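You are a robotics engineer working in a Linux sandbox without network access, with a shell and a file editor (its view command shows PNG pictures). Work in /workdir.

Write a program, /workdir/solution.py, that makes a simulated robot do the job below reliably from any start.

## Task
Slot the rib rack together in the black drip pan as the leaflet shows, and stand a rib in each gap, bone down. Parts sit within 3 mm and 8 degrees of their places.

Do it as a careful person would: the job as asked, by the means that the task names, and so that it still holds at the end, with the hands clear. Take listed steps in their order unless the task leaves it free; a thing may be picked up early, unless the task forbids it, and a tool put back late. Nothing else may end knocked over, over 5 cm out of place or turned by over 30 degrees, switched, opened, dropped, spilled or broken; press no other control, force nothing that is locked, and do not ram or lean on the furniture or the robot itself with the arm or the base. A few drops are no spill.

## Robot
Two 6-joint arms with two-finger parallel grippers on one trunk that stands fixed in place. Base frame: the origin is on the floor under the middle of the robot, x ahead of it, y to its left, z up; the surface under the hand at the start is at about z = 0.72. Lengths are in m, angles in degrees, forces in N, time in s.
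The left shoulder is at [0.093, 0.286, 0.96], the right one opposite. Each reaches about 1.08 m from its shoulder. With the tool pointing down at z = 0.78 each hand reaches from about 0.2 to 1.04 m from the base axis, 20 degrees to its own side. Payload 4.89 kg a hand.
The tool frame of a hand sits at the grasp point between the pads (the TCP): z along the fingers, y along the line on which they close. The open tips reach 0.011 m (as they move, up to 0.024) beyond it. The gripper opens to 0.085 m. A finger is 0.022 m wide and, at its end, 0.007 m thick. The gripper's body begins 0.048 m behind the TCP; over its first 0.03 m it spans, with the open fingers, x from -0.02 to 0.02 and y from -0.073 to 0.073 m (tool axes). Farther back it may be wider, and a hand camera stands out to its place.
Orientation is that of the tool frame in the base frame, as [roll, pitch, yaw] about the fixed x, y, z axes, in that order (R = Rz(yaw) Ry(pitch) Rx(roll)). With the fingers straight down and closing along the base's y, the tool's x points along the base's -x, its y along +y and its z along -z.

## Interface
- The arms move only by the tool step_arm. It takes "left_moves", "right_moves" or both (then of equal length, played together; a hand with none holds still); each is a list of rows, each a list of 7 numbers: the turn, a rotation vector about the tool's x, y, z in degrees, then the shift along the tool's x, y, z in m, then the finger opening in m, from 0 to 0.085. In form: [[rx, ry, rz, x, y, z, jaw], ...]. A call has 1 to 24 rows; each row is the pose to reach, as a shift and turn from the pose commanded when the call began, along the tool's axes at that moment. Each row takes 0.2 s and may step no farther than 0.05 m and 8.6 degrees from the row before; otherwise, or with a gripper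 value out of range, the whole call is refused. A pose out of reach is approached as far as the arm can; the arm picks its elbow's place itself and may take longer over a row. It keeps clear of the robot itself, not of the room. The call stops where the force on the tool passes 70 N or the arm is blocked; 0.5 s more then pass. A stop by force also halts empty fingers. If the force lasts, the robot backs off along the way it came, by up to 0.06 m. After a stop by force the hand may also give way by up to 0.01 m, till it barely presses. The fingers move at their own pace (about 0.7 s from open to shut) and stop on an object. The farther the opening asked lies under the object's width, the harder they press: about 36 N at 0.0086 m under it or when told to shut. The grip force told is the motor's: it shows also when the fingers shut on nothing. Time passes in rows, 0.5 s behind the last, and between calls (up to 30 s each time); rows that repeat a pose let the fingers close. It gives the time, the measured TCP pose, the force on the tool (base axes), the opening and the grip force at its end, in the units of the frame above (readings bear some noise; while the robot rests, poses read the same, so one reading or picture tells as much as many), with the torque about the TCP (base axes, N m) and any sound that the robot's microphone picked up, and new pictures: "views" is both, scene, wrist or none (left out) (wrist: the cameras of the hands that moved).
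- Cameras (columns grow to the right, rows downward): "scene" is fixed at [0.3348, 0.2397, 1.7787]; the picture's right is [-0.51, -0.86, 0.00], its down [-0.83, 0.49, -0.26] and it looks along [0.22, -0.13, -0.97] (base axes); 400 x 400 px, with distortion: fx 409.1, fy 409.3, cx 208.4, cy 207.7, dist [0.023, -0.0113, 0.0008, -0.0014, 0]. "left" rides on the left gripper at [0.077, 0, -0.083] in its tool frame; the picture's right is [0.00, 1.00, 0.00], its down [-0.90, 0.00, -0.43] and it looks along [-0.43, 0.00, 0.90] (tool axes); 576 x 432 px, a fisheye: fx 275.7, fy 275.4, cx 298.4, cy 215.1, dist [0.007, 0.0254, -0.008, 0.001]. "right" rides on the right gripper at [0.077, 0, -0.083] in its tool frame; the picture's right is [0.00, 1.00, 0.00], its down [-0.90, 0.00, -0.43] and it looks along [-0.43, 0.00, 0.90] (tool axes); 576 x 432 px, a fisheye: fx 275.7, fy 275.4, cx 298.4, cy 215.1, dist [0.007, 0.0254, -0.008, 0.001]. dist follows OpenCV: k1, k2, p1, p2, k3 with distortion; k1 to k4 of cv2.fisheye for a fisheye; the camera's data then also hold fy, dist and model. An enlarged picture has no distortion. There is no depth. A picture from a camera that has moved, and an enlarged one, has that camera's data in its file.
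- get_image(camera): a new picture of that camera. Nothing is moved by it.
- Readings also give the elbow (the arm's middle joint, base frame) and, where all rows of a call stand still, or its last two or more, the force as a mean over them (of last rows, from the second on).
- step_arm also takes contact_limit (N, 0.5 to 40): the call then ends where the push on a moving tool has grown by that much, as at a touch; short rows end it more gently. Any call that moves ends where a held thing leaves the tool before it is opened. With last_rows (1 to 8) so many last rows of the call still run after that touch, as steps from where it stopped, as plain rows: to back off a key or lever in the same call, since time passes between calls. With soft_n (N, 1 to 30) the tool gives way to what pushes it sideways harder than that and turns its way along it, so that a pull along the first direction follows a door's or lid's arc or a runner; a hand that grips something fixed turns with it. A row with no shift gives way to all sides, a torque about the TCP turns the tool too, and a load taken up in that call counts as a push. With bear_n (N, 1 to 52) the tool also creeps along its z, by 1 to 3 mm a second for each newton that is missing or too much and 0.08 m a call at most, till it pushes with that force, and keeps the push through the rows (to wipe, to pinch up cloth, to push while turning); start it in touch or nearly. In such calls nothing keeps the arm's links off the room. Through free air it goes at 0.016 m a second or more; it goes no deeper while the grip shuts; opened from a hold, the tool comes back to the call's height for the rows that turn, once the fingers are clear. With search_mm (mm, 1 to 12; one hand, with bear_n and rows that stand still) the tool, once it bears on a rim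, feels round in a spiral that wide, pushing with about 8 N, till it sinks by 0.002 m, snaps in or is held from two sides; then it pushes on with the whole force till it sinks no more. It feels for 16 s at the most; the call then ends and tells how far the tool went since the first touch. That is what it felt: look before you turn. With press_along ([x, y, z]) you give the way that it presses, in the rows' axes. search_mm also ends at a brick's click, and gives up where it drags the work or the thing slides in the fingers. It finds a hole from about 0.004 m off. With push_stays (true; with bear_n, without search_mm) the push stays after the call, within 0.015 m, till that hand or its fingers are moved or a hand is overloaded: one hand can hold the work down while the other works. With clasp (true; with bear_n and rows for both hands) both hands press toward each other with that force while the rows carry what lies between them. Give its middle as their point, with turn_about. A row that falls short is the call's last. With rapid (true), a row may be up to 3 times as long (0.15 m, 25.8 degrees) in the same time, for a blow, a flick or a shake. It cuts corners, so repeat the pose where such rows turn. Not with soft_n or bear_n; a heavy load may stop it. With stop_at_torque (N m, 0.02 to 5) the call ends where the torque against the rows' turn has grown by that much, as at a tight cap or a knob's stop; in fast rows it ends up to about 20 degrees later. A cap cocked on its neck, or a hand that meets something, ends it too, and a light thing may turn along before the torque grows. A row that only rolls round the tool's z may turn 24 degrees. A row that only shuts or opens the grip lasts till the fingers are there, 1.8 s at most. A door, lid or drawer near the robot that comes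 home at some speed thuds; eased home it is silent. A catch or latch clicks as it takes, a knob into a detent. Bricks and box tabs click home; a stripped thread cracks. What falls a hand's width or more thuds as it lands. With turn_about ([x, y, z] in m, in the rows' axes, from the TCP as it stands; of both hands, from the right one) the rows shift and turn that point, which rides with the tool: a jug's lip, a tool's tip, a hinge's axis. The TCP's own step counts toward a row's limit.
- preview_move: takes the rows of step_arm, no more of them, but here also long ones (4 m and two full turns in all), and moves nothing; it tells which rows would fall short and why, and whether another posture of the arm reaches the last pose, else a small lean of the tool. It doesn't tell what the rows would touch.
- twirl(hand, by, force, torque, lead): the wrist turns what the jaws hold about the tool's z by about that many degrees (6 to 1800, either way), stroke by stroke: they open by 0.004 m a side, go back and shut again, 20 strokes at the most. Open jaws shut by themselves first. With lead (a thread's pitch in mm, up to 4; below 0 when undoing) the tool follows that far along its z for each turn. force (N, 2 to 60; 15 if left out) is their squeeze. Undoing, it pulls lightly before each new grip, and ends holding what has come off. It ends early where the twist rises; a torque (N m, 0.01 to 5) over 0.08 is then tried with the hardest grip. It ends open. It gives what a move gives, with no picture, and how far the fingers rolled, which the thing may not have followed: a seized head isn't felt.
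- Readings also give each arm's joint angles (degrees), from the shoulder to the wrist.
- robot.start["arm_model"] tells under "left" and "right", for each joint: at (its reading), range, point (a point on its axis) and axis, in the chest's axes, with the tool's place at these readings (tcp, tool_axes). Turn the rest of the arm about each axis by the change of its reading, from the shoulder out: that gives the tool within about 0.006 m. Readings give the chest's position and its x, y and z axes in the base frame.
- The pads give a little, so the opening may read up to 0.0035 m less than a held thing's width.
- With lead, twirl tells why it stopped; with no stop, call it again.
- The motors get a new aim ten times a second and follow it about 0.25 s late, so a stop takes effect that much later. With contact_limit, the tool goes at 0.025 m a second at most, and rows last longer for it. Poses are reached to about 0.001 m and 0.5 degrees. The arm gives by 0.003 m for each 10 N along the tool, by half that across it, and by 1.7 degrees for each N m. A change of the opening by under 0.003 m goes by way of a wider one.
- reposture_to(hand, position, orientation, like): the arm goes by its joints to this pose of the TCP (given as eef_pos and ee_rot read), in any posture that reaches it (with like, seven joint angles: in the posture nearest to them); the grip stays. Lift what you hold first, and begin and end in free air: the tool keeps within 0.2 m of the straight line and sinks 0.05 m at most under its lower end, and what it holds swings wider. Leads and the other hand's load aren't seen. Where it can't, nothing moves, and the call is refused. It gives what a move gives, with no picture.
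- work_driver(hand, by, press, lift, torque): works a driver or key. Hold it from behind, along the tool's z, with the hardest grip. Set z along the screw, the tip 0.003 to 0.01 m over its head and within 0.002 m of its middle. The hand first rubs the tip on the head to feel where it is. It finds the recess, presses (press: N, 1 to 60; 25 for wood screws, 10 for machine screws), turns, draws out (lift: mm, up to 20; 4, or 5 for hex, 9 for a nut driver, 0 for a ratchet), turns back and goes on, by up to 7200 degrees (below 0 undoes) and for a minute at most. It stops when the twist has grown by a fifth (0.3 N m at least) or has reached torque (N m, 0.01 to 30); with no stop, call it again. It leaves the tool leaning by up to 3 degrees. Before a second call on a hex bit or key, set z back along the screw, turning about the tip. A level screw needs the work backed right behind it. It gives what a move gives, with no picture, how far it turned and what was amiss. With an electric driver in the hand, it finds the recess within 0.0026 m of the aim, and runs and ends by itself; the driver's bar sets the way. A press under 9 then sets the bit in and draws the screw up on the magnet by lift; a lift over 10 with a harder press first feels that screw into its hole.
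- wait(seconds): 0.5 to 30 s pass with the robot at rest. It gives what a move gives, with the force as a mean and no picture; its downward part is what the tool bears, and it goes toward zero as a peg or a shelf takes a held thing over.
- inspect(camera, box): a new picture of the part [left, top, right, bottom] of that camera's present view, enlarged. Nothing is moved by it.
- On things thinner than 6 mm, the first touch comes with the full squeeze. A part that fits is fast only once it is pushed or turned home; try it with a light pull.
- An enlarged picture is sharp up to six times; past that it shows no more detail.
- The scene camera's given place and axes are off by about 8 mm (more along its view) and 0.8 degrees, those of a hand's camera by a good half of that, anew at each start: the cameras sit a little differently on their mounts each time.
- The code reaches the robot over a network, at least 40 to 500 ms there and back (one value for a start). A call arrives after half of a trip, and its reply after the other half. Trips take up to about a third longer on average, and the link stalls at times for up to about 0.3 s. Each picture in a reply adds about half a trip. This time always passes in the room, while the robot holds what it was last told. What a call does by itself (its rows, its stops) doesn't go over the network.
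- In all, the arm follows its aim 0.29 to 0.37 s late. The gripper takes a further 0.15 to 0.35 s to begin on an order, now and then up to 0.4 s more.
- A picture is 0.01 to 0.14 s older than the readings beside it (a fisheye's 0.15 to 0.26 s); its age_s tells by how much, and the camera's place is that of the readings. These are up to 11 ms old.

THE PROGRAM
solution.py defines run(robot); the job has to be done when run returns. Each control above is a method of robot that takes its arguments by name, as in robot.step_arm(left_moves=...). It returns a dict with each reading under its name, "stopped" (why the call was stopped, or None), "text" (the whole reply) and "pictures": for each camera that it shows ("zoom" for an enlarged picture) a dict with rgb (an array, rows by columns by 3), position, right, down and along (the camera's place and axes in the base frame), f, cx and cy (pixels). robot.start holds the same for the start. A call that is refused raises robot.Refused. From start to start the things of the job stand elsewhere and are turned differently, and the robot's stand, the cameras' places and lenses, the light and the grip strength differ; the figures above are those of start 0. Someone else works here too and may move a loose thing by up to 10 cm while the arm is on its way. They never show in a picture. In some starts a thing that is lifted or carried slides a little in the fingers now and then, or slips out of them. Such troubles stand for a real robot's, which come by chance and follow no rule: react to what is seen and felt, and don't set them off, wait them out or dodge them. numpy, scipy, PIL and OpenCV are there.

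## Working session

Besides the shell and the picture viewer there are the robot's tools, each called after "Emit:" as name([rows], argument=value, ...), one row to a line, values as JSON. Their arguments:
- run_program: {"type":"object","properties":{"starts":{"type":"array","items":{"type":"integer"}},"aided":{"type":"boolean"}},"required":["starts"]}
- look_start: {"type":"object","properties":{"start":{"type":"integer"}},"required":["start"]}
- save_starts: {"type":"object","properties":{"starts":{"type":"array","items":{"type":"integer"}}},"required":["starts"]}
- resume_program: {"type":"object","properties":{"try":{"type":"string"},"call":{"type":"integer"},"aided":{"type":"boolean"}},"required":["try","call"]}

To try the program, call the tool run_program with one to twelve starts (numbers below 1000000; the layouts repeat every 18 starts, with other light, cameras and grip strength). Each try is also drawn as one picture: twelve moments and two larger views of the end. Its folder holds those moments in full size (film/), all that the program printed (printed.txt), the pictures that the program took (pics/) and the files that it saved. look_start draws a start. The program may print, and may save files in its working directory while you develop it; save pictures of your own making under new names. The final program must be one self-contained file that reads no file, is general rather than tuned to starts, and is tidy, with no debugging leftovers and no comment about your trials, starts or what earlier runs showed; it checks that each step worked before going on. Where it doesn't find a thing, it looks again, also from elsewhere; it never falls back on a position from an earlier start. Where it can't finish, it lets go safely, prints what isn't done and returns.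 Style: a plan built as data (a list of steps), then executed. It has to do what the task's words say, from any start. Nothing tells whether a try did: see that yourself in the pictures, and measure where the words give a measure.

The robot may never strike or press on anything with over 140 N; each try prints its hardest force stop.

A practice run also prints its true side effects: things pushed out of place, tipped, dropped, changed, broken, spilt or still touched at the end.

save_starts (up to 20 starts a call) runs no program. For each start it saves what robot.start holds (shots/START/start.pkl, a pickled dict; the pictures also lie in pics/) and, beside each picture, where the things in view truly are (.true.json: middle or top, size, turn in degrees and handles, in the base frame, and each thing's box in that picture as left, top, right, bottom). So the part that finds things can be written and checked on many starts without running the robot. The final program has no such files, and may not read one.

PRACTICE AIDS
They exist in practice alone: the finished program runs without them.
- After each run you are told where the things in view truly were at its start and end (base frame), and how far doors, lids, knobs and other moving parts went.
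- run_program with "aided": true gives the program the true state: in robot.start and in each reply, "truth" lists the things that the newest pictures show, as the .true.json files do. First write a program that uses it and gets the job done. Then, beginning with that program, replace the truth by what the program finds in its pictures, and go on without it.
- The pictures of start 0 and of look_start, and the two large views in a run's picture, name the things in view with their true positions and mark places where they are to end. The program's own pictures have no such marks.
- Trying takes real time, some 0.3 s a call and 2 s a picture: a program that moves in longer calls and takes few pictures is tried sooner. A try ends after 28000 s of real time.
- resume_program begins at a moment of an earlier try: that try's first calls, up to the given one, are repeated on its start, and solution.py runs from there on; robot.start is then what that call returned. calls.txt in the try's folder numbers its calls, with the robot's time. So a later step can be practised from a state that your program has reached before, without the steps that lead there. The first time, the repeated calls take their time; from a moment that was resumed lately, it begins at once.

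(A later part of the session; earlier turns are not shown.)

```bash
cd /workdir; cat src/55_looking.py src/57_grips.py src/60_handling.py
```

```text
# ---------------------------------------------------------------- looking round

# Each hand's first views: the spot (ahead, outward), its distance, and the hand's yaw, pitch and roll.
SURVEY = ((-0.02, 0.02, 0.33, 0, 0, 0), (0.03, 0.09, 0.25, -80, 0, 0), (0.08, 0.04, 0.38, -35, 30, 0),
          (-0.08, -0.06, 0.25, 0, 0, 24), (0.0, -0.08, 0.38, 70, 0, 0), (-0.04, 0.1, 0.28, 10, 10, -22))
# The leans from which a spot is studied, three at a time.
GLANCES = ((0, 0, 0), (0, 28, 14), (0, 8, -22), (50, 10, 0), (-50, 10, 0), (0, 30, -12), (20, 0, 20), (0, 18, 0),
           (-30, 0, -14))
# Spots around the pan from which the whole table is seen.
SPOTS = ((0.0, -0.28), (0.16, -0.25), (0.12, 0.0), (-0.12, -0.05), (0.0, 0.22))


class Watcher(Mover):
    """Knows where the things are. `stock` holds the plates in the stand, `rack` those that are fitted."""

    def __init__(self, robot):
        super().__init__(robot)
        self.first_views = [hand.view(robot.start, side) for side, hand in self.hands.items()]
        self.pan = self.stand = None
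        self.stock, self.ribs, self.rack = [], [], []

    def seat(self, step):
        height = SEAT_FOOT[step.part] + (SIZE[step.part][2] - SIZE["pan"][2]) / 2
        return self.pan.pose @ shift(step.across, step.along, height) @ turn("z", 90 * (step.part == "rail"))

    def things(self, but=None):
        fitted = [Thing(step.part, self.seat(step)) for step in self.rack]
        known = [self.pan, self.stand, self.leaflet, *self.stock, *self.ribs, *fitted]
        return [thing for thing in known if thing and thing is not but]

    def covers(self, but=None):
        """The things that may hide another's outline."""
        loads = [Thing(hand.load.kind, hand.measured @ inverse(hand.held)) for hand in self.hands.values() if hand.load]
        return [thing for thing in self.things(but) + loads if thing.kind in ("rail", "divider", "rib")]

    def study(self, point, round_number=0, distance=0.26, hand=None):
        """Three views of a spot; each round takes them from other sides."""
        hand = hand or self.nearer_hand(point)
        first = 3 * (round_number % 3)
        return [self.view_from(hand, np.array(point), distance, *lean) for lean in GLANCES[first:first + 3]]

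    def survey(self, _step):
        self.pan, score = find_pan(self.first_views)
        for y in (-0.1, -0.3, 0.05):
            if score < 0.35:
                self.pan, score = find_pan(self.study((0.68, y, TABLE), 0, 0.4, self.hands["right"]))
        if score < 0.35:
            raise Trouble("the pan is not to be seen")
        self.shrub = self.pan.place[:2] + SHRUB_CORNER
        views = []
        for nearer in (0.0, 0.04):
            for side, middle in (("right", -0.14), ("left", 0.02)):
                hand = self.hands[side]
                for ahead, out, distance, yaw, pitch, roll in SURVEY:
                    spot = self.pan.place + (ahead - nearer, middle + out * hand.outward, 0)
                    views.append(self.view_from(hand, spot, distance + nearer, yaw * hand.outward, pitch, roll))
            marks = calibrate(views)
            if len(marks) > 400:
                break
        else:
            raise Trouble("the cameras do not agree with each other")
        self.leaflet = find_leaflet(marks, self.pan)
        self.locate_pan(views)
        self.ribs = find_ribs(views, self.pan.place + (0.03, -0.08, 0), (0.3, 0.45))
        self.stand = find_stand(views[-6:], self.pan.place + (0, 0.25, 0))[0]
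        self.locate_plates(0)

    def locate_pan(self, views, hand=None):
        for round_number in range(4):
            if round_number or not views:
                views = self.study(self.pan.place, round_number, 0.33, hand)
            pan, score = find_pan(views)
            pan.pose, share, count = refine_pan(pan, views, self.covers(), (0.008, 0.004, 0.002, 0.0012))
            if score > 0.3 and share > 0.55 and count > 100:
                self.pan = pan
                return
        raise Trouble("the pan is not to be seen")

    def check_pan(self, view):
        """Follows the pan if it has crept, and finds it anew if it has been moved."""
        pose, share, count = refine_pan(self.pan, [view], [self.stand, *self.covers()])
        if share > 0.6 and count > 50 and apart(self.pan.pose, pose)[0] < 0.003:
            self.pan.pose = between(self.pan.pose, pose, 0.4 * share ** 2)
        else:
            self.locate_pan([], view.hand)

    def locate_plates(self, round_number):
        hand = self.nearer_hand(self.stand.place)
        yaw, pitch, roll = GLANCES[round_number % len(GLANCES)]
        views = [self.view_from(hand, carry(self.stand.pose, spot), 0.25, yaw, pitch + more, roll)
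                 for spot, more in (((-0.02, -0.04, 0.02), 0), ((0.03, 0.04, 0.03), 20), ((-0.04, 0.05, 0.03), 0))]
        stand, share = find_stand(views, self.stand.place)
        if share > 0.4:
            self.stand = stand
        self.stock = find_plates(views, self.stand) if share > 0.4 else []

    def locate_ribs(self, point, round_number=0):
        """Finds anew the ribs that lie around a point."""
        views = self.study((point[0], point[1], TABLE + 0.04), round_number)
        kept = [rib for rib in self.ribs if np.abs(rib.place - point)[:2].max() > 0.13]
        plates = [thing for thing in self.covers() if thing.kind != "rib"]
        found = find_ribs(views, point, (0.2, 0.2), plates)
        self.ribs = found + [rib for rib in kept if all(box_distance(rib.place, new) > 0.008 for new in found)]

    def confirm(self, thing, views):
        """Fits a thing where it is thought to be. Returns how far off that was, or None if it is not there."""
        if thing.kind == "rib":
            pose, share, count = refine_rib(thing, views, self.covers(thing))
            seen = share > 0.62 and count > 30
        else:
            pose, share = refine_plate(thing, views)
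            seen = share > 0.45
        if not seen:
            return None
        off, thing.pose = apart(thing.pose, pose)[0], pose
        return off
# ---------------------------------------------------------------- choosing a grip

# The ways in which a part may be gripped: lean along and across it, place along it, depth, opening.
GRIPS = {
    "rail": dict(pitch=(0, 12, -12, 24), roll=(0,), offset=(0, 0.015, -0.015, 0.03, -0.03), depth=(0.018, 0.014),
                 opening=(0.018,)),
    "divider": dict(pitch=(0, 15, 30, 38, 45), roll=(0,), offset=(0, -0.012, -0.024), depth=(0.028, 0.022),
                    opening=(0.02,)),
    "rib": dict(pitch=(0, 15, -15, 28, -28), roll=(0, 8, -8), offset=(0, 0.02, -0.02), depth=(0.016,),
                opening=(0.06, 0.052, 0.046)),
    "far rib": dict(pitch=(0, 15, -15, 28, -28), roll=(0, 10, -10, 18, -18, 25, -25), offset=(0, 0.02, -0.02),
                    depth=(0.032, 0.026), opening=(0.07, 0.06, 0.052)),
}


@dataclass
class Grip:
    """`local` is the tool in the thing's frame; `reverse` says that the thing is set down end for end."""

    hand: Hand
    local: np.ndarray
    opening: float
    reverse: bool
    cost: float


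def grip_pose(size, pitch, roll, offset, depth):
    """The tool in a thing's frame, with its lowest finger corner `depth` under the thing's top."""
    lean = downward(0, pitch, roll)
    tips = carry(lean, lattice((-0.011, 0.011), (-size[1] / 2, size[1] / 2), [tip_reach(size[1])]))
    return shift(offset - 0.012 * lean[0, 2], -0.012 * lean[1, 2], size[2] / 2 - depth - tips[:, 2].min()) @ lean


def half_height(thing, pose=None):
    return np.abs((thing.pose if pose is None else pose)[2, :3]) @ thing.size / 2


def lift_to_carry(thing, pose=None):
    """How far a thing has to rise to pass over everything on the table."""
    height = (thing.pose if pose is None else pose)[2, 3]
    return max(CARRY_FOOT - height + half_height(thing, pose), 0.05)


def choose_grip(mover, thing, goal, others, ways=None):
    """The plainest grip with which an arm can both take the thing and set it down at the goal, or None."""
    ways = GRIPS[ways or thing.kind]
    options = sorted(((pitch / 25) ** 2 + abs(roll) / 7 + abs(offset) / 0.015 + (ways["depth"][0] - depth) / 0.006
                      + (ways["opening"][0] - opening) / 0.012 + 0.1 * (pitch < 0), pitch, roll, offset, depth, opening)
                     for pitch, roll, offset, depth, opening in product(*ways.values()))
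    rises, best = (lift_to_carry(thing), lift_to_carry(thing, goal)), None
    for cost, pitch, roll, offset, depth, opening in options:
        if best and cost >= best.cost:
            break
        plain = grip_pose(thing.size, pitch, roll, offset, depth)
        for hand, half_turn, reverse in product(mover.hands.values(), (0, 180), (False, True)):
            local = turn("z", half_turn) @ plain
            take, put = thing.pose @ local, goal @ turn("z", 180 * reverse) @ local
            poses = [take, put, raised(take, rises[0]), raised(put, rises[1])]
            if max(abs(heading(take)), abs(heading(put))) > 125 or not all(mover.allows(hand, p) for p in poses):
                continue
            room = min(mover.room(hand, pose) for pose in poses)
            gap = min(clearance(take, opening, others), clearance(put, thing.size[1] + 0.004, others) + 0.003)
            total = (cost + max(0.02 - room, 0) / 0.015 + max(0.004 - gap, 0) / 0.001 + 3 * (gap < 0)
                     + (abs(heading(take)) + abs(heading(put))) / 400 + 0.3 * hand.parked)
            if best is None or total < best.cost:
                best = Grip(hand, local, opening, reverse, total)
    return best


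def squared(found, planned):
    """The planned hold of a thing, moved and leaned in the pads' plane to where the tool was found."""
    error = untwist(inverse(planned) @ found)
    return planned @ twist(error * [1, 0, 1, 0, 1, 0])
# ---------------------------------------------------------------- taking and setting down

class Dropped(Exception):
    """A part has left the fingers on the way, over this place."""

    def __init__(self, place):
        super().__init__()
        self.place = place


class Handler(Watcher):
    """Takes, carries and sets down the parts. A hand's `held` is its tool in the frame of its `load`."""

    def forget(self, thing):
        self.stock = [other for other in self.stock if other is not thing]
        self.ribs = [other for other in self.ribs if other is not thing]

    def take(self, thing, grip):
        """Looks at the thing from ever nearer, grips it and lifts it. Returns whether it is in the hand."""
        hand, views = grip.hand, []
        over = raised(thing.pose @ grip.local, lift_to_carry(thing) - 0.02)
        hand.jaw = max(grip.opening, 0.05)
        for pose in [self.within_reach(hand, shift(y=-0.09) @ over)] * (thing.kind != "rib") + [over]:
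            self.travel(hand, pose)
            views.append(hand.look())
        off = self.confirm(thing, views)
        if off is not None and off < 0.012:
            hand.jaw = grip.opening
            hand.move(raised(thing.pose @ grip.local, 0.04), settle=2)
            off = self.confirm(thing, views + [hand.look()])
            if off is not None and off < 0.004 and self.close_on(hand, thing, grip):
                return True
            hand.move(raised(hand.aim, over[2, 3] - hand.aim[2, 3]))
        if off is None:
            self.forget(thing)
        return False

    def close_on(self, hand, thing, grip):
        tool = thing.pose @ grip.local
        hand.move(raised(tool, 0.034))
        if hand.move(tool, step=0.005, contact_limit=6):
            return False
        hand.held = grip.local
        hand.set_jaw(max(thing.size[1] - 0.012, 0))
        if not hand.holds(thing):
            hand.set_jaw(grip.opening)
            return False
        # The pads centre the thing and square it to themselves; along them it stays where it was.
        hand.held = turn("z", 180 * grip.reverse) @ squared(inverse(thing.pose) @ hand.measured, grip.local)
        hand.load, rise = thing, lift_to_carry(thing)
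        thing.pose = thing.pose @ turn("z", 180 * grip.reverse)
        self.forget(thing)
        hand.move(raised(hand.aim, 0.02), step=0.01)
        self.carry(hand, raised(tool, rise))
        return True

    def check_hold(self, hand):
        if not hand.holds(hand.load):
            hand.load = None
            raise Dropped(hand.measured[:3, 3])

    def carry(self, hand, goal, settle=0):
        self.check_hold(hand)
        self.travel(hand, goal, settle)
        self.check_hold(hand)

    def follow_slide(self, hand, view):
        """Notes how a rib has slid between the pads."""
        rib = Thing("rib", hand.measured @ inverse(hand.held))
        pose, share, count = refine_rib(rib, [view], (), (0.01, 0, 0.01, 0, 0.08, 0), (0.012, 0.006, 0.003, 0.0015))
        if share > 0.6 and count > 30:
            hand.held = inverse(pose) @ hand.measured

    def lower(self, hand, step, width):
        """Brings the held part over its seat and lowers it. Returns how far over the seat the hand stands."""
        part = hand.load
        self.carry(hand, raised(self.seat(step) @ hand.held, lift_to_carry(part, self.seat(step))), settle=2)
        view = hand.look()
        if part.kind == "rib":
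            self.follow_slide(hand, view)
        self.check_pan(view)
        goal = self.seat(step) @ hand.held
        self.carry(hand, raised(goal, lift_to_carry(part, self.seat(step))))
        self.carry(hand, raised(goal, ENTRY[part.kind] + 0.018))
        hand.move(raised(goal, -0.002), step=0.003, contact_limit=5)
        short, sank = hand.measured[2, 3] - goal[2, 3], 1.0
        while part.kind != "rib" and short > 0.0025 and sank > 0.002 and hand.holds(part):
            hand.feel_round(width)
            short, sank = hand.measured[2, 3] - goal[2, 3], short - hand.measured[2, 3] + goal[2, 3]
        return short

    def let_go(self, hand):
        width, hand.load = hand.load.size[np.abs(hand.held[:3, 1]).argmax()], None
        hand.set_jaw(width + (0.006 if width > 0.01 else 0.009))
        hand.move(raised(hand.aim, 0.036), step=0.012)

    def set_down(self, hand, place):
        """Lowers the held thing onto this place and lets go."""
        thing, goal = hand.load, place @ hand.held
        self.carry(hand, raised(goal, lift_to_carry(thing, place)))
        self.carry(hand, raised(goal, 0.03))
        hand.move(raised(goal, -0.012), step=0.004, contact_limit=5)
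        self.let_go(hand)
        hand.move(raised(hand.aim, 0.05))
        thing.pose = place

    def feel_height(self, hand, step):
        """Presses lightly on a plate. Returns how far its top stands over where it belongs, or None."""
        seat, size = self.seat(step), SIZE[step.part]
        choices = [seat @ turn("z", half) @ grip_pose(size, pitch, 0, 0.014 * (step.part == "rail"), 0)
                   for pitch in (0, 15, 30) for half in (0, 180)]
        tool = min(choices, key=lambda pose: (abs(heading(pose) - heading(hand.aim)) > 60) + (not hand.reaches(pose)))
        hand.jaw = 0.0
        hand.move(raised(hand.aim, 0.012), raised(tool, max(hand.aim[2, 3] - tool[2, 3], 0.03)), settle=2)
        touched = hand.move(raised(tool, -0.005), step=0.003, contact_limit=6)
        height = hand.measured[2, 3] - tool[2, 3]
        hand.move(raised(tool, 0.085))
        return height if touched else None

    def slide_nearer(self, plate):
        """Pushes a divider along its groove to the stand's near end."""
        way = carry(inverse(self.stand.pose), plate.place)[0] + 0.08
        others = self.things()
        for pitch, yaw, beyond, hand in product((28, 38, 48), (90, 65, 45), (0.08, 0.09), self.hands.values()):
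            tool = plate.pose @ shift(beyond, 0, -0.002) @ downward(yaw - 180, -pitch) @ shift(z=-FINGER_TIP)
            end = shift(*(-(way + beyond - 0.07) * plate.pose[:3, 0])) @ tool
            if (all(self.allows(hand, raised(pose, rise)) for pose in (tool, end) for rise in (0, 0.08))
                    and clearance(tool, 0, others) > 0.004):
                break
        else:
            raise Trouble("no arm reaches a divider")
        hand.jaw = 0.0
        self.travel(hand, raised(tool, 0.08))
        hand.move(raised(tool, 0.045))
        if not hand.move(tool, step=0.005, contact_limit=6):
            hand.move(end, step=0.005, contact_limit=6)
        back = shift(*(0.006 * plate.pose[:3, 0])) @ hand.aim
        hand.move(back, raised(back, 0.08))
```

```bash
cd /workdir; cat src/65_job.py src/70_plan.py; cat dev/spy.py dev/lg.py dev/ds.py
```

```text
# ---------------------------------------------------------------- the steps

TRIES = 10


class Job(Handler):
    def __init__(self, robot):
        super().__init__(robot)
        self.free_spots = []

    def fit_plate(self, step):
        plate = None
        for attempt in range(TRIES):
            plate = plate or self.next_plate(step, attempt)
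            if plate is None:
                continue
            grip = choose_grip(self, plate, self.seat(step), self.things(but=plate))
            in_stand = plate in self.stock
            try:
                if grip and self.take(plate, grip):
                    height = self.insert(grip.hand, step)
                    if height is not None and abs(height) < 0.0015:
                        self.rack.append(step)
                        return
                    plate = None if height is None else Thing(step.part, raised(self.seat(step), height))
                elif in_stand:
                    plate = None
            except Dropped:
                plate = None
                self.view_drop()
        raise Trouble(f"a {step.part} could not be fitted")

    def view_drop(self):
        for point in (self.stand.place, self.pan.place + (0, 0.1, 0)):
            self.study(point, 0)
            self.study(point, 1)

    def next_plate(self, step, attempt):
        """The plate of this kind that is next in the stand and within reach, or None if that needs another try."""
        plates = [plate for plate in self.stock if plate.kind == step.part]
        if plates:
            plate = min(plates, key=lambda plate: carry(inverse(self.stand.pose), plate.place) @ (0.1, 1, 0))
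            if choose_grip(self, plate, self.seat(step), self.things(but=plate)):
                return plate
            self.slide_nearer(plate)
        self.locate_plates(0 if plates else attempt)
        return None

    def insert(self, hand, step):
        """Slots the held plate in and lets go. Returns how far its top then stands over where it belongs."""
        for width in (5, 8, 11):
            if self.lower(hand, step, width) < ENTRY[step.part] - 0.004:
                self.let_go(hand)
                return self.feel_height(hand, step)
            self.carry(hand, raised(hand.aim, 0.06))
            self.locate_pan([], hand)
        raise Trouble(f"a {step.part} does not go in")

    def rib_in(self, step):
        """The rib that stands upright in this step's gap, or None."""
        for rib in self.ribs:
            along, across, over = np.abs(carry(inverse(self.seat(step)), rib.place))
            if along < 0.05 and across < 0.02 and over < 0.008 and tilt(rib.pose) < 10:
                return rib
        return None

    def sits_well(self, rib, step, play):
        distance, angle = apart(levelled(rib.pose), self.seat(step))
        return np.linalg.norm((rib.place - self.seat(step)[:3, 3])[:2]) < play and min(angle, 180 - angle) < 4

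    def stand_rib(self, step):
        for attempt in range(TRIES):
            rib = self.rib_in(step)
            if rib and self.sits_well(rib, step, 0.0018 + 0.0001 * attempt):
                return
            try:
                self.bring_rib(rib or self.next_rib(step, attempt), step, attempt)
            except Dropped as drop:
                self.locate_ribs(drop.place)
        raise Trouble("a rib could not be stood in its gap")

    def next_rib(self, step, attempt):
        """The loose rib that is easiest to take; if none is known, one more spot of the table is searched."""
        standing = [self.rib_in(other) for other in PLAN if other.part == "rib"]
        loose = [rib for rib in self.ribs if rib not in standing]
        if not loose:
            self.locate_ribs(self.pan.place + (*SPOTS[attempt % len(SPOTS)], 0), attempt // len(SPOTS))
            return None

        def effort(rib):
            grip = tilt(rib.pose) < 10 and choose_grip(self, rib, self.seat(step), self.things(but=rib))
            return grip.cost if grip else 50 + tilt(rib.pose)

        return min(loose, key=effort)

    def bring_rib(self, rib, step, attempt):
        if rib is None:
            return
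        place, others = rib.pose, self.things(but=rib)
        if tilt(place) > 10:
            self.locate_ribs(rib.place, attempt)
            return
        grip = choose_grip(self, rib, self.seat(step), others)
        if grip is None or grip.cost > 12:
            self.fetch_nearer(rib, others)
        elif self.take(rib, grip):
            if place[2, 3] < TABLE + 0.04:
                self.free_spots.append(place)
            self.lower(grip.hand, step, 0)
            self.let_go(grip.hand)
            self.check_rib(grip.hand, step)
        elif rib not in self.ribs:
            self.locate_ribs(rib.place, attempt)

    def fetch_nearer(self, rib, others):
        """Moves a rib that cannot be taken straight to its gap to a spot from which an earlier one was."""
        plans = [(choose_grip(self, rib, spot, others, "far rib"), spot) for spot in self.free_spots
                 if all(box_distance(spot[:3, 3], other) > 0.03 for other in others if other.kind == "rib")]
        plans = [plan for plan in plans if plan[0]]
        if not plans:
            raise Trouble("no arm reaches a rib")
        grip, spot = min(plans, key=lambda plan: plan[0].cost)
        if self.take(rib, grip):
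            self.set_down(grip.hand, spot)
            self.locate_ribs(spot[:3, 3])
        elif rib not in self.ribs:
            self.locate_ribs(rib.place)

    def check_rib(self, hand, step):
        """Looks at the rib that was just set down, and at its neighbours."""
        hand.jaw = 0.085
        hand.move(raised(hand.aim, 0.06), settle=2)
        view, rib = hand.look(), Thing("rib", self.seat(step))
        self.ribs.append(rib)
        self.check_pan(view)
        if self.confirm(rib, [view]) is None:
            self.locate_ribs(rib.place)

    def inspect(self, _step):
        """Looks over the ribs once more, and sets right any that a later one has nudged."""
        gaps = [step for step in PLAN if step.part == "rib"]
        views = self.study(self.pan.place + (0, 0, 0.05), 0, 0.25)
        self.locate_pan(views)
        for step in gaps:
            rib = self.rib_in(step)
            if rib is None or self.confirm(rib, views) is None:
                self.locate_ribs(self.seat(step)[:3, 3], 1)
        for step in gaps:
            rib = self.rib_in(step)
            if rib is None or not self.sits_well(rib, step, 0.0022):
                self.stand_rib(step)

    def withdraw(self, _step=None):
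        """Puts back what a hand still holds, and parks the hands."""
        for hand in sorted(self.hands.values(), key=lambda hand: hand.parked):
            if hand.load:
                with suppress(Dropped):
                    self.set_down(hand, hand.load.pose)
            hand.jaw = 0.085 if hand.aim[2, 3] > CARRY_FOOT + 0.03 else hand.jaw
            hand.move(raised(hand.aim, max(CARRY_FOOT + 0.06 - hand.aim[2, 3], 0)))
            self.park(hand)
# ---------------------------------------------------------------- the plan

@dataclass(frozen=True)
class Step:
    """One step of the job: the method of Job that does it, and the part with its place in the pan."""

    name: str
    action: str
    part: str = ""
    across: float = 0.0
    along: float = 0.0


PLAN = [
    Step("finding the pan, the plates and the ribs", "survey"),
    *[Step(f"rail {n} in its clips", "fit_plate", "rail", across=across)
      for n, across in enumerate((0.035, -0.035), 1)],
    *[Step(f"divider {n} across the rails", "fit_plate", "divider", along=along)
      for n, along in enumerate((0.11, 0.055, 0.0, -0.055, -0.11), 1)],
    *[Step(f"a rib in gap {n}", "stand_rib", "rib", along=along)
      for n, along in enumerate((0.0825, 0.0275, -0.0275, -0.0825), 1)],
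    Step("the last look at the ribs", "inspect"),
    Step("hands clear", "withdraw"),
]


def run(robot):
    job = Job(robot)
    for number, step in enumerate(PLAN):
        try:
            getattr(job, step.action)(step)
        except (Trouble, robot.Refused) as reason:
            print(f"Stopped: {reason}. Not done: {'; '.join(left.name for left in PLAN[number:])}.")
            with suppress(Trouble, robot.Refused):
                job.withdraw()
            return
# ---- dev only: logging proxy
import pickle as _pk, sys as _sys, traceback as _tb
_K={'long slotted rail':'rail','divider plate':'divider','rubbed beef rib':'rib','black drip pan':'pan','grooved plate stand':'stand'}
class _Spy:
    log=[]; truth=[]; clock=0; n=0
    def __init__(s,r): s._r=r; s.start=r.start; s.Refused=r.Refused; s._keep('start',{},r.start)
    def _keep(s,name,kw,o):
        _Spy.clock=o.get('clock',_Spy.clock); _Spy.truth=[t for t in o.get('truth',[]) if t['name'] in _K]
        f=_sys._getframe(2); st=[]
        while f is not None and len(st)<14: st.append(f.f_code.co_name); f=f.f_back
        d={k:v for k,v in o.items() if k not in('pictures','truth','arm_model','text')}
        d.update(call=_Spy.n,name=name,stack=st,truth=[{k:v for k,v in t.items() if k!='box'} for t in _Spy.truth],pics=list(o.get('pictures',{})),kw={k:(v if 'moves' not in k else (len(v),v[-1])) for k,v in kw.items()})
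        d['notes']=[l for l in o.get('text','').split('\n') if any(w in l for w in('leant','sound','left the','short','reach','heard'))]
        _Spy.log.append(d); _Spy.n+=1
    def __getattr__(s,name):
        def call(**kw):
            o=getattr(s._r,name)(**kw); s._keep(name,kw,o); return o
        return call
def _note(*a): _Spy.log.append(dict(note=a,clock=_Spy.clock,call=_Spy.n-1))
def _watch(owner,name,show):
    f=getattr(owner,name) if owner else globals()[name]
    def g(*a,**k):
        try: r=f(*a,**k)
        except Exception as e: _note(name,'raised',repr(e)); raise
        _note(name,*show(r,*a)); return r
    if owner: setattr(owner,name,g)
    else: globals()[name]=g
_run=run
def run(robot):
    try: _run(_Spy(robot))
    except Exception: _note('crash',_tb.format_exc()); print(_tb.format_exc()[-200:])
    finally: _pk.dump(_Spy.log,open('log.pkl','wb'))
_watch(Handler,'lower',lambda r,s,h,st,w:(st.name,r))
_watch(Handler,'feel_height',lambda r,s,h,st:(st.name,r))
_watch(Handler,'take',lambda r,s,t,g:(t.kind,g.hand.side,r,t.pose.copy(),g.cost,g.local.copy()))
_watch(Handler,'slide_nearer',lambda r,s,t:(t.pose.copy(),))
_watch(Handler,'set_down',lambda r,s,h,p:(p.copy(),))
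_watch(Watcher,'confirm',lambda r,s,t,v:(t.kind,r,t.pose.copy()))
_watch(Watcher,'locate_pan',lambda r,s,*a:(s.pan.pose.copy(),))
_watch(Watcher,'check_pan',lambda r,s,*a:(s.pan.pose.copy(),))
_watch(Watcher,'locate_plates',lambda r,s,*a:(s.stand.pose.copy(),''.join(p.kind[0] for p in s.stock)))
_watch(Watcher,'locate_ribs',lambda r,s,*a:(len(s.ribs),[(*np.round(x.place,3).tolist(),round(tilt(x.pose))) for x in s.ribs]))
_watch(Watcher,'survey',lambda r,s,*a:(len(s.ribs),s.leaflet and s.leaflet.pose.copy()))
_watch(None,'calibrate',lambda r,v:(len(r),_pk.dump({x.hand.side:x.hand.mount for x in v},open('mount.pkl','wb'))))
import pickle,sys,glob,numpy as np
np.set_printoptions(suppress=True,precision=4,linewidth=200)
def L(d): return pickle.load(open(glob.glob(f'/workdir/runs/{d}*')[0]+'/log.pkl','rb'))
def side(e): return 'left' if 'left_moves' in e.get('kw',{}) or e.get('kw',{}).get('camera')=='left' else 'right'
if __name__=='__main__':
    log=L(sys.argv[1]); a,b=(int(sys.argv[2]),int(sys.argv[3])) if len(sys.argv)>3 else (0,-1)
    kind=sys.argv[4] if len(sys.argv)>4 else None; last={}
    for e in log:
        if 'note' in e:
            n=e['note']
            if n[0]=='crash': n=(n[0],n[1][-120:].replace('\n',' '))
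            if b<0 or a<=e['call']<=b: print(e['call'],round(e['clock']),*[(np.round(x[:3,3],4) if getattr(x,'shape',0)==(4,4) else round(float(x),4) if isinstance(x,float) else x) for x in n][:6])
            continue
        if e['notes'] or (e.get('stopped') and 'as much as' not in e['stopped']): print('  !!',e['call'],e.get('clock'),[s for s in e['stack'] if s not in('play','move','g','call')][:3],e['notes'],(e.get('stopped') or '')[:90])
        if a<=e['call']<=b:
            s=side(e); st=[x for x in e['stack'] if x not in('play','move','g','call','run')][:2]
            if s+'_eef_pos' in e: print(e['call'],e['clock'],s[0],*st,e[s+'_eef_pos'],e[s+'_ee_rot'],'w',e[s+'_width'],'F',e[s+'_force'],'STOP' if e['stopped'] else '',end=' ')
            else: print(e['call'],'pic',s[0],*st,end=' ')
            if kind:
                now={tuple(t['centre'])+(t['yaw'],t['tilt']) for t in e['truth'] if kind in t['name']}
                print(*[x for x in now if x not in last],end=''); last.update(dict.fromkeys(now))
            print()
import sys,os,json,glob,pickle,importlib,time
sys.path.insert(0,'/workdir/dev')
import subprocess
parts=[open(f).read().rstrip('\n') for f in sorted(glob.glob('/workdir/src/[0-9]*.py'))]
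open('/workdir/dev/prog.py','w').write('\n\n\n'.join(parts)+'\n')
from prog import *
import prog
from PIL import Image
np.set_printoptions(suppress=True,precision=2,linewidth=200)
K={'long slotted rail':'rail','divider plate':'divider','rubbed beef rib':'rib','black drip pan':'pan','grooved plate stand':'stand'}
class H:
    def __init__(s,side): s.side=side; s.mount=np.eye(4); s.load=None
def things(T):
    out=[]
    for t in T:
        if t['name'] not in K: continue
        k=K[t['name']]; x=Thing(k,shift(*t['centre'])@turn('z',(t['yaw']+(90 if k in('pan','stand') else 0)+90)%180-90)); x.tilt=t['tilt']; out.append(x)
    return out
class Run:
    def __init__(s,name,cal=True):
        s.dir=glob.glob(f'/workdir/runs/{name}')[0] if not name.startswith('/') else name; s.name=os.path.basename(s.dir)
        s.log=pickle.load(open(s.dir+'/log.pkl','rb')); s.hands={k:H(k) for k in('left','right')}; s.items=[]; last=None
        for e in s.log:
            if 'note' in e: continue
            if 'left_eef_pos' in e: last=e
            for p in e['pics']:
                side=p if p!='zoom' else e['kw']['camera']
                if side in s.hands: s.items.append((e,last,p,side))
        s.files={}
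        for p in('left','right','zoom'):
            fs=sorted(glob.glob(f'{s.dir}/pics/*_{p}.png'),key=lambda f:int(os.path.basename(f).split('_')[0])); its=[i for i in s.items if i[2]==p]
            if len(fs)!=len(its): print('count',s.name,p,len(fs),len(its))
            for f,i in zip(fs,its): s.files[i[0]['call'],p]=f[:-4]
        s.items=[i for i in s.items if (i[0]['call'],i[2]) in s.files]
        f=s.dir+'/mount.pkl'
        if cal and os.path.exists(f):
            for k,m in pickle.load(open(f,'rb')).items(): s.hands[k].mount=m
    def view(s,item):
        e,last,p,side=item; f=s.files[e['call'],p]
        d=json.load(open(f+'.json')); d['rgb']=np.array(Image.open(f+'.png').convert('RGB'))
        T=shift(*last[side+'_eef_pos']); T[:3,:3]=Rotation.from_euler('xyz',last[side+'_ee_rot'],degrees=True).as_matrix()
        v=View(s.hands[side],d,T,last[side+'_width']); v.call=e['call']; v.truth=things(e['truth']); v.stack=e['stack']; v.run=s
        v.get=lambda k:[t for t in v.truth if t.kind==k]
        return v
    def views(s,*words,no=()): return [s.view(i) for i in s.items if all(w in i[0]['stack'] for w in words) and not any(w in i[0]['stack'] for w in no)]
    def start(s): return [s.view(i) for i in s.items if i[0]['call']==0]
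    def at(s,c): return [s.view(i) for i in s.items if i[0]['call']==c][0]
def runs(*pats,**k): return [Run(d,**k) for p in (pats or ('013_*','014_*')) for d in sorted(glob.glob('/workdir/runs/'+p)) if os.path.exists(d+'/log.pkl')]
def sheet(ims,cols,f='/tmp/m1.png'):
    ims=[np.dstack([i]*3) if i.ndim==2 else i for i in ims]; h=max(i.shape[0] for i in ims); w=max(i.shape[1] for i in ims)
    W=np.zeros((h*((len(ims)+cols-1)//cols),w*cols,3),np.uint8)
    for k,i in enumerate(ims): W[(k//cols)*h:(k//cols)*h+i.shape[0],(k%cols)*w:(k%cols)*w+i.shape[1]]=np.clip(i,0,255)
    Image.fromarray(W).save(f)
def shot(i):
    from reach import truth
    st=pickle.load(open(f'/workdir/shots/{i}/start.pkl','rb')); out=[]
    for side in('left','right'):
        T=shift(*st[side+'_eef_pos']); T[:3,:3]=Rotation.from_euler('xyz',st[side+'_ee_rot'],degrees=True).as_matrix()
        v=View(H(side),st['pictures'][side],T,0.085); v.truth=things([t for t in truth(i) if 'centre' in t]); v.get=lambda k,v=v:[t for t in v.truth if t.kind==k]; out.append(v)
    return out
def crop(v,pose,half=0.095,n=420,lines=(),img=None):
    c=pose[:3,3]; z=unit(c-v.eye); x=unit(pose[:3,0]-z*(z@pose[:3,0])); y=np.cross(z,x); g=np.linspace(-half,half,n)
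    W=c+g[None,:,None]*x+g[:,None,None]*y
    im=np.ascontiguousarray(np.clip(v.sample(v.rgb if img is None else img,W),0,255).astype(np.uint8))
    if im.ndim==2: im=np.dstack([im]*3)
    for P,col in lines:
        r=P-v.eye; r=r/(r@z)[:,None]*np.linalg.norm(c-v.eye)+v.eye-c
        for a,b in zip(r@x,r@y): cv2.circle(im,(int(round((a+half)/2/half*(n-1))),int(round((b+half)/2/half*(n-1)))),1,col,-1)
    return im
```

```bash
cd /workdir; python3 dev/lg.py 016_start54 30 125 pan | cut -c1-230 | head -130
```

```text
30 pic l look view_from (0.71, 0.043, 0.732, -90.0, 0)
31 63.5 l go travel [0.5298, 0.3783, 0.9198] [180.0, 0.0, 179.9] w 0.085 F [-0.2, 0.2, -0.3]  
32 pic l look view_from 
32 64 locate_plates [0.6765 0.3222 0.7305] rrddddd
32 64 survey 4 [0.9925 0.0372 0.8379]
33 67.6 l go travel [0.6743, 0.1578, 0.8602] [179.9, 0.0, -177.7] w 0.0505 F [-0.3, 0.1, -0.5]  
34 pic l look take 
35 69.5 l go travel [0.6743, 0.25, 0.8591] [179.9, 0.1, -177.7] w 0.0505 F [0.1, 0.6, 0.3]  
36 pic l look take 
36 70 confirm rail 0.0041 [0.6785 0.2511 0.746 ]
37 71.2 l take fit_plate [0.6782, 0.2509, 0.8136] [179.9, 0.0, -177.7] w 0.0186 F [0.5, -0.3, 0.0]  
38 pic l look take 
38 71 confirm rail 0.0001 [0.6786 0.2511 0.746 ]
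39 72.3 l close_on take [0.6785, 0.2509, 0.8073] [179.9, 0.0, -177.7] w 0.0186 F [0.2, -1.2, 0.7]  
40 74.5 l close_on take [0.6784, 0.251, 0.7737] [179.9, 0.1, -177.7] w 0.0186 F [1.0, -0.2, -0.9]  
41 76.1 l set_jaw close_on [0.6785, 0.251, 0.7733] [179.9, 0.1, -177.7] w 0.0028 F [0.1, -1.2, -0.7]  
42 77.4 l close_on take [0.6783, 0.2514, 0.7928] [179.9, 0.1, -177.7] w 0.0028 F [0.1, 0.7, -1.9]  
43 78.7 l go travel [0.679, 0.2531, 0.8796] [179.9, 0.0, -177.6] w 0.0028 F [-0.5, -0.6, -2.6]  
43 79 take rail left True [0.6786 0.2511 0.746 ] 0.8974
44 82.6 l go travel [0.7455, 0.0414, 0.8797] [-179.7, -0.1, -90.1] w 0.0028 F [-0.3, 0.0, -2.1]  
45 pic l look lower 
45 83 check_pan [0.7099 0.0433 0.732 ]
46 83.7 l go travel [0.7462, 0.0425, 0.8804] [179.9, 0.2, -90.1] w 0.0028 F [-0.4, -0.3, -2.2]  
47 84.8 l go travel [0.7464, 0.0436, 0.8047] [179.9, 0.2, -90.1] w 0.0028 F [-0.9, 0.1, -1.5]  
48 87.9 l lower insert [0.7445, 0.0417, 0.7771] [179.9, 0.2, -90.0] w 0.0028 F [0.7, -0.9, -2.4] STOP 
49 106.0 l feel_round lower [0.7422, 0.0427, 0.7694] [179.5, -0.2, -90.3] w 0.0028 F [-3.1, -5.7, 6.1]  (0.707, 0.043, 0.732, -90.0, 0)
49 106 lower rail 1 in its clips 0.0001
50 108.2 l set_jaw let_go [0.742, 0.0427, 0.7694] [179.5, -0.2, -90.3] w 0.0121 F [0.3, 0.1, -0.1]  
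51 109.7 l let_go insert [0.7435, 0.0457, 0.8019] [179.8, 0.2, -90.3] w 0.0121 F [-0.4, -0.3, 0.5]  
52 111.2 l feel_height insert [0.7456, 0.0589, 0.8117] [179.9, 0.1, -89.8] w 0.0 F [0.6, -1.0, -0.1]  
53 114.4 l feel_height insert [0.7454, 0.0584, 0.7835] [179.9, 0.1, -89.8] w 0.0 F [0.9, 0.5, 1.8] STOP 
54 115.7 l feel_height insert [0.7454, 0.0583, 0.8689] [179.9, 0.1, -89.8] w 0.0 F [0.4, -0.5, 0.0]  
54 116 feel_height rail 1 in its clips -0.0004
55 119.9 l go travel [0.6784, 0.1958, 0.8608] [180.0, 0.2, -177.9] w 0.0502 F [-0.5, -0.1, 0.2]  
56 pic l look take 
57 121.7 l go travel [0.6793, 0.287, 0.8615] [180.0, 0.2, -177.8] w 0.0502 F [0.0, 0.6, 0.8]  
58 pic l look take 
58 122 confirm rail 0.0006 [0.6776 0.2861 0.746 ]
59 123.4 l take fit_plate [0.677, 0.2871, 0.8142] [-180.0, 0.0, -177.8] w 0.0179 F [-0.1, -0.2, 0.1]  
60 pic l look take 
60 123 confirm rail 0.0002 [0.6778 0.2862 0.746 ]
61 124.7 l close_on take [0.6783, 0.2863, 0.8085] [-180.0, 0.0, -177.8] w 0.0179 F [0.5, -0.3, -0.5]  
62 126.7 l close_on take [0.677, 0.2862, 0.7749] [-180.0, 0.0, -177.8] w 0.0179 F [0.3, 0.7, -0.6]  
63 128.2 l set_jaw close_on [0.6771, 0.2861, 0.775] [-179.9, 0.0, -177.9] w 0.0027 F [-0.6, -1.8, 0.1]  
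64 129.3 l close_on take [0.6777, 0.2863, 0.7935] [180.0, 0.0, -177.8] w 0.0027 F [0.7, 1.1, -1.5]  
65 130.6 l go travel [0.6795, 0.2869, 0.8808] [180.0, -0.1, -177.8] w 0.0027 F [-0.4, 0.4, -2.1]  
65 131 take rail left True [0.6778 0.2862 0.746 ] 2.1478
66 134.7 l go travel [0.6749, 0.0429, 0.882] [180.0, -0.2, 90.1] w 0.0027 F [1.1, 0.1, -2.7]  
67 pic l look lower 
68 138.8 l go travel [0.7046, 0.0428, 0.9698] [179.9, -0.1, 179.9] w 0.0027 F [-0.5, 0.2, -1.9]  
69 pic l look view_from 
70 141.1 l go travel [0.5947, -0.0062, 0.9687] [164.2, 26.9, 172.7] w 0.0027 F [0.8, 0.0, -1.4]  
71 pic l look view_from 
72 143.7 l go travel [0.6724, 0.1316, 0.9709] [-157.9, 7.6, -176.8] w 0.0027 F [-0.6, 0.0, -2.6]  
73 pic l look view_from 
73 144 locate_pan [0.7064 0.0433 0.732 ]
73 144 check_pan [0.7064 0.0433 0.732 ]
74 147.9 l go travel [0.6708, 0.0446, 0.883] [179.8, 0.0, 89.8] w 0.0027 F [0.6, 0.4, -2.3]  
75 149.0 l go travel [0.6707, 0.0438, 0.8082] [179.7, 0.0, 89.8] w 0.0027 F [0.2, -0.7, -2.0]  
76 152.6 l lower insert [0.6711, 0.0441, 0.7712] [179.8, 0.0, 89.8] w 0.0027 F [0.5, 0.5, -2.5] STOP 
76 153 lower rail 2 in its clips 0.0002
77 153.9 l set_jaw let_go [0.6711, 0.0441, 0.7712] [179.8, 0.0, 89.8] w 0.012 F [-0.6, 0.8, 0.0]  
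78 155.4 l let_go insert [0.6711, 0.0443, 0.807] [179.7, 0.0, 89.8] w 0.012 F [-0.4, -0.4, 0.9]  
79 156.8 l feel_height insert [0.6717, 0.0288, 0.8137] [-179.6, 0.1, 89.8] w 0.0 F [-1.3, -0.5, -0.7]  
80 160.1 l feel_height insert [0.671, 0.0298, 0.784] [-179.6, 0.1, 89.8] w 0.0 F [0.0, -0.4, 0.7] STOP 
81 161.4 l feel_height insert [0.6705, 0.0293, 0.8691] [-179.6, 0.1, 89.8] w 0.0 F [-1.0, 0.2, -0.4]  
81 161 feel_height rail 2 in its clips 0.0001
82 164.9 l go park [0.3603, 0.3811, 1.0496] [-179.8, 0.0, 179.8] w 0.0 F [-0.3, 0.2, -0.3]  
83 170.3 r go travel [0.5989, 0.2298, 0.8753] [179.9, 15.1, -177.9] w 0.0504 F [-0.1, -1.2, -0.4]  
84 pic r look take 
85 172.1 r go travel [0.5988, 0.3195, 0.8758] [179.9, 15.1, -177.9] w 0.0504 F [0.2, 0.0, -0.7]  
86 pic r look take 
86 172 confirm divider 0.0005 [0.6018 0.3187 0.76  ]
87 173.8 r take fit_plate [0.5998, 0.3188, 0.8288] [179.8, 15.2, -177.9] w 0.0205 F [0.0, 1.0, 0.5]  
88 pic r look take 
88 174 confirm divider 0.0005 [0.6022 0.3185 0.76  ]
89 174.9 r close_on take [0.5998, 0.3186, 0.8237] [179.8, 15.2, -178.6] w 0.0202 F [-0.3, -0.5, 0.0]  
90 177.0 r close_on take [0.5999, 0.3194, 0.7899] [179.8, 15.2, -178.6] w 0.0204 F [-0.1, -0.2, -0.3]  
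91 178.5 r set_jaw close_on [0.6001, 0.3186, 0.7892] [-179.8, 15.1, -178.5] w 0.0034 F [-0.1, -2.7, 0.4]  
92 179.6 r close_on take [0.5993, 0.3187, 0.8083] [179.9, 15.0, -178.8] w 0.0027 F [0.5, 0.1, -1.5]  
93 180.9 r go travel [0.5995, 0.3189, 0.8956] [-180.0, 15.0, -178.8] w 0.0027 F [0.3, -0.2, -1.5]  
93 181 take divider right True [0.6022 0.3185 0.76  ] 0.6664
94 183.0 r go travel [0.7038, 0.1547, 0.8952] [-179.7, 15.1, 179.5] w 0.0027 F [0.6, 0.2, -0.9]  
95 pic r look lower 
95 183 check_pan [0.7064 0.0437 0.732 ]
96 184.1 r go travel [0.7033, 0.1542, 0.8965] [-179.8, 15.1, 179.5] w 0.0027 F [0.2, -0.3, -1.5]  
97 185.2 r go travel [0.7043, 0.1551, 0.8394] [179.9, 15.3, 179.9] w 0.0027 F [0.0, 0.1, -1.2]  
98 188.7 r lower insert [0.7049, 0.1537, 0.8047] [180.0, 15.2, 179.9] w 0.0027 F [0.6, -0.7, -1.8] STOP 
  !! 99 196.7 ['feel_round', 'lower', 'insert'] [] stopped in row 2 (right hand): it sank and bears again, or is held from two sides; the com
99 196.7 r feel_round lower [0.7051, 0.1545, 0.791] [-179.8, 15.2, 179.5] w 0.0027 F [0.6, 0.3, 1.6] STOP (0.706, 0.044, 0.732, -90.0, 0)
99 197 lower divider 1 across the rails -0.0002
100 198.0 r set_jaw let_go [0.7051, 0.1544, 0.791] [-179.8, 15.2, 179.6] w 0.0122 F [0.6, 0.8, 0.2]  
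101 199.3 r let_go insert [0.705, 0.1544, 0.8272] [-179.8, 15.2, 179.6] w 0.0122 F [0.5, 0.0, -0.3]  
102 201.2 r feel_height insert [0.7074, 0.1534, 0.8476] [-179.9, 0.1, 179.6] w 0.0001 F [0.4, -0.7, 0.2]  
103 204.5 r feel_height insert [0.7073, 0.1541, 0.8178] [-179.9, 0.1, 179.6] w 0.0001 F [0.2, 0.4, 1.6] STOP 
104 205.8 r feel_height insert [0.7064, 0.1542, 0.9017] [-179.9, 0.1, 179.6] w 0.0001 F [-0.3, -0.7, -0.6]  
104 206 feel_height divider 1 across the rails -0.0001
105 208.2 r go travel [0.7193, 0.2316, 0.8769] [-180.0, 38.0, -177.8] w 0.0495 F [0.6, 0.6, 0.4]  
106 pic r look take 
107 210.0 r go travel [0.7185, 0.3209, 0.8774] [-180.0, 38.0, -177.8] w 0.0495 F [-0.4, 0.0, -0.3]  
108 pic r look take 
108 210 confirm divider 0.0013 [0.7525 0.3246 0.76  ]
109 211.7 r take fit_plate [0.721, 0.3223, 0.8301] [180.0, 38.0, -177.3] w 0.0196 F [0.1, 0.7, -0.3]  
110 pic r look take 
110 212 confirm divider 0.0001 [0.7524 0.3245 0.76  ]
111 212.9 r close_on take [0.7204, 0.3232, 0.8243] [179.9, 38.0, -177.8] w 0.0196 F [0.1, 0.3, -0.2]  
112 214.9 r close_on take [0.7214, 0.3244, 0.7893] [-180.0, 38.0, -177.8] w 0.0196 F [0.2, 1.2, -0.3]  
113 216.5 r set_jaw close_on [0.7216, 0.3239, 0.7894] [-179.8, 38.0, -177.7] w 0.003 F [1.4, -2.1, 0.3]  
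114 217.8 r close_on take [0.722, 0.3243, 0.8096] [179.9, 37.9, -177.8] w 0.003 F [-0.6, -0.1, -1.4]  
115 219.1 r go travel [0.722, 0.3243, 0.896] [-180.0, 37.8, -177.8] w 0.003 F [0.6, 0.3, -2.3]  
115 219 take divider right True [0.7524 0.3245 0.76  ] 3.9168
116 221.4 r go travel [0.6759, 0.0988, 0.8963] [-180.0, 38.1, 179.8] w 0.003 F [0.9, -0.2, -1.6]  
117 pic r look lower 
117 221 check_pan [0.7064 0.0442 0.732 ]
118 222.4 r go travel [0.676, 0.0991, 0.8962] [-180.0, 38.0, 179.8] w 0.003 F [-0.7, 0.3, -0.8]  
119 223.6 r go travel [0.6772, 0.1, 0.8407] [179.9, 38.1, 179.8] w 0.003 F [-0.5, -0.1, -1.6]  
120 227.1 r lower insert [0.6765, 0.0993, 0.8028] [179.9, 37.6, 179.8] w 0.003 F [-2.5, 0.5, -2.8] STOP 
121 245.2 r feel_round lower [0.6718, 0.1007, 0.7909] [179.7, 39.2, 179.5] w 0.003 F [-0.9, 2.3, 7.8]  (0.704, 0.046, 0.732, -90.0, 0)
121 245 lower divider 2 across the rails -0.0005
122 247.8 r set_jaw let_go [0.6718, 0.1007, 0.7909] [179.6, 39.1, 179.5] w 0.012 F [1.1, -0.5, -0.7]  
123 249.1 r let_go insert [0.673, 0.099, 0.8238] [-179.5, 39.1, -179.9] w 0.012 F [0.2, 0.3, -0.1]  
124 251.8 r feel_height insert [0.706, 0.0988, 0.8453] [-180.0, 0.2, 179.5] w 0.0 F [-0.6, -0.4, 0.5]  
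125 254.9 r feel_height insert [0.7062, 0.099, 0.818] [-180.0, 0.2, 179.6] w 0.0 F [-0.5, -0.4, 0.9] STOP 
  !! 178 369.3 ['feel_round', 'lower', 'insert'] [] stopped in row 2 (left hand): it sank and bears again, or is held from two sides; the comm
  !! 200 408.8 ['feel_round', 'lower', 'insert'] [] stopped in row 2 (left hand): it sank and bears again, or is held from two sides; the comm
```

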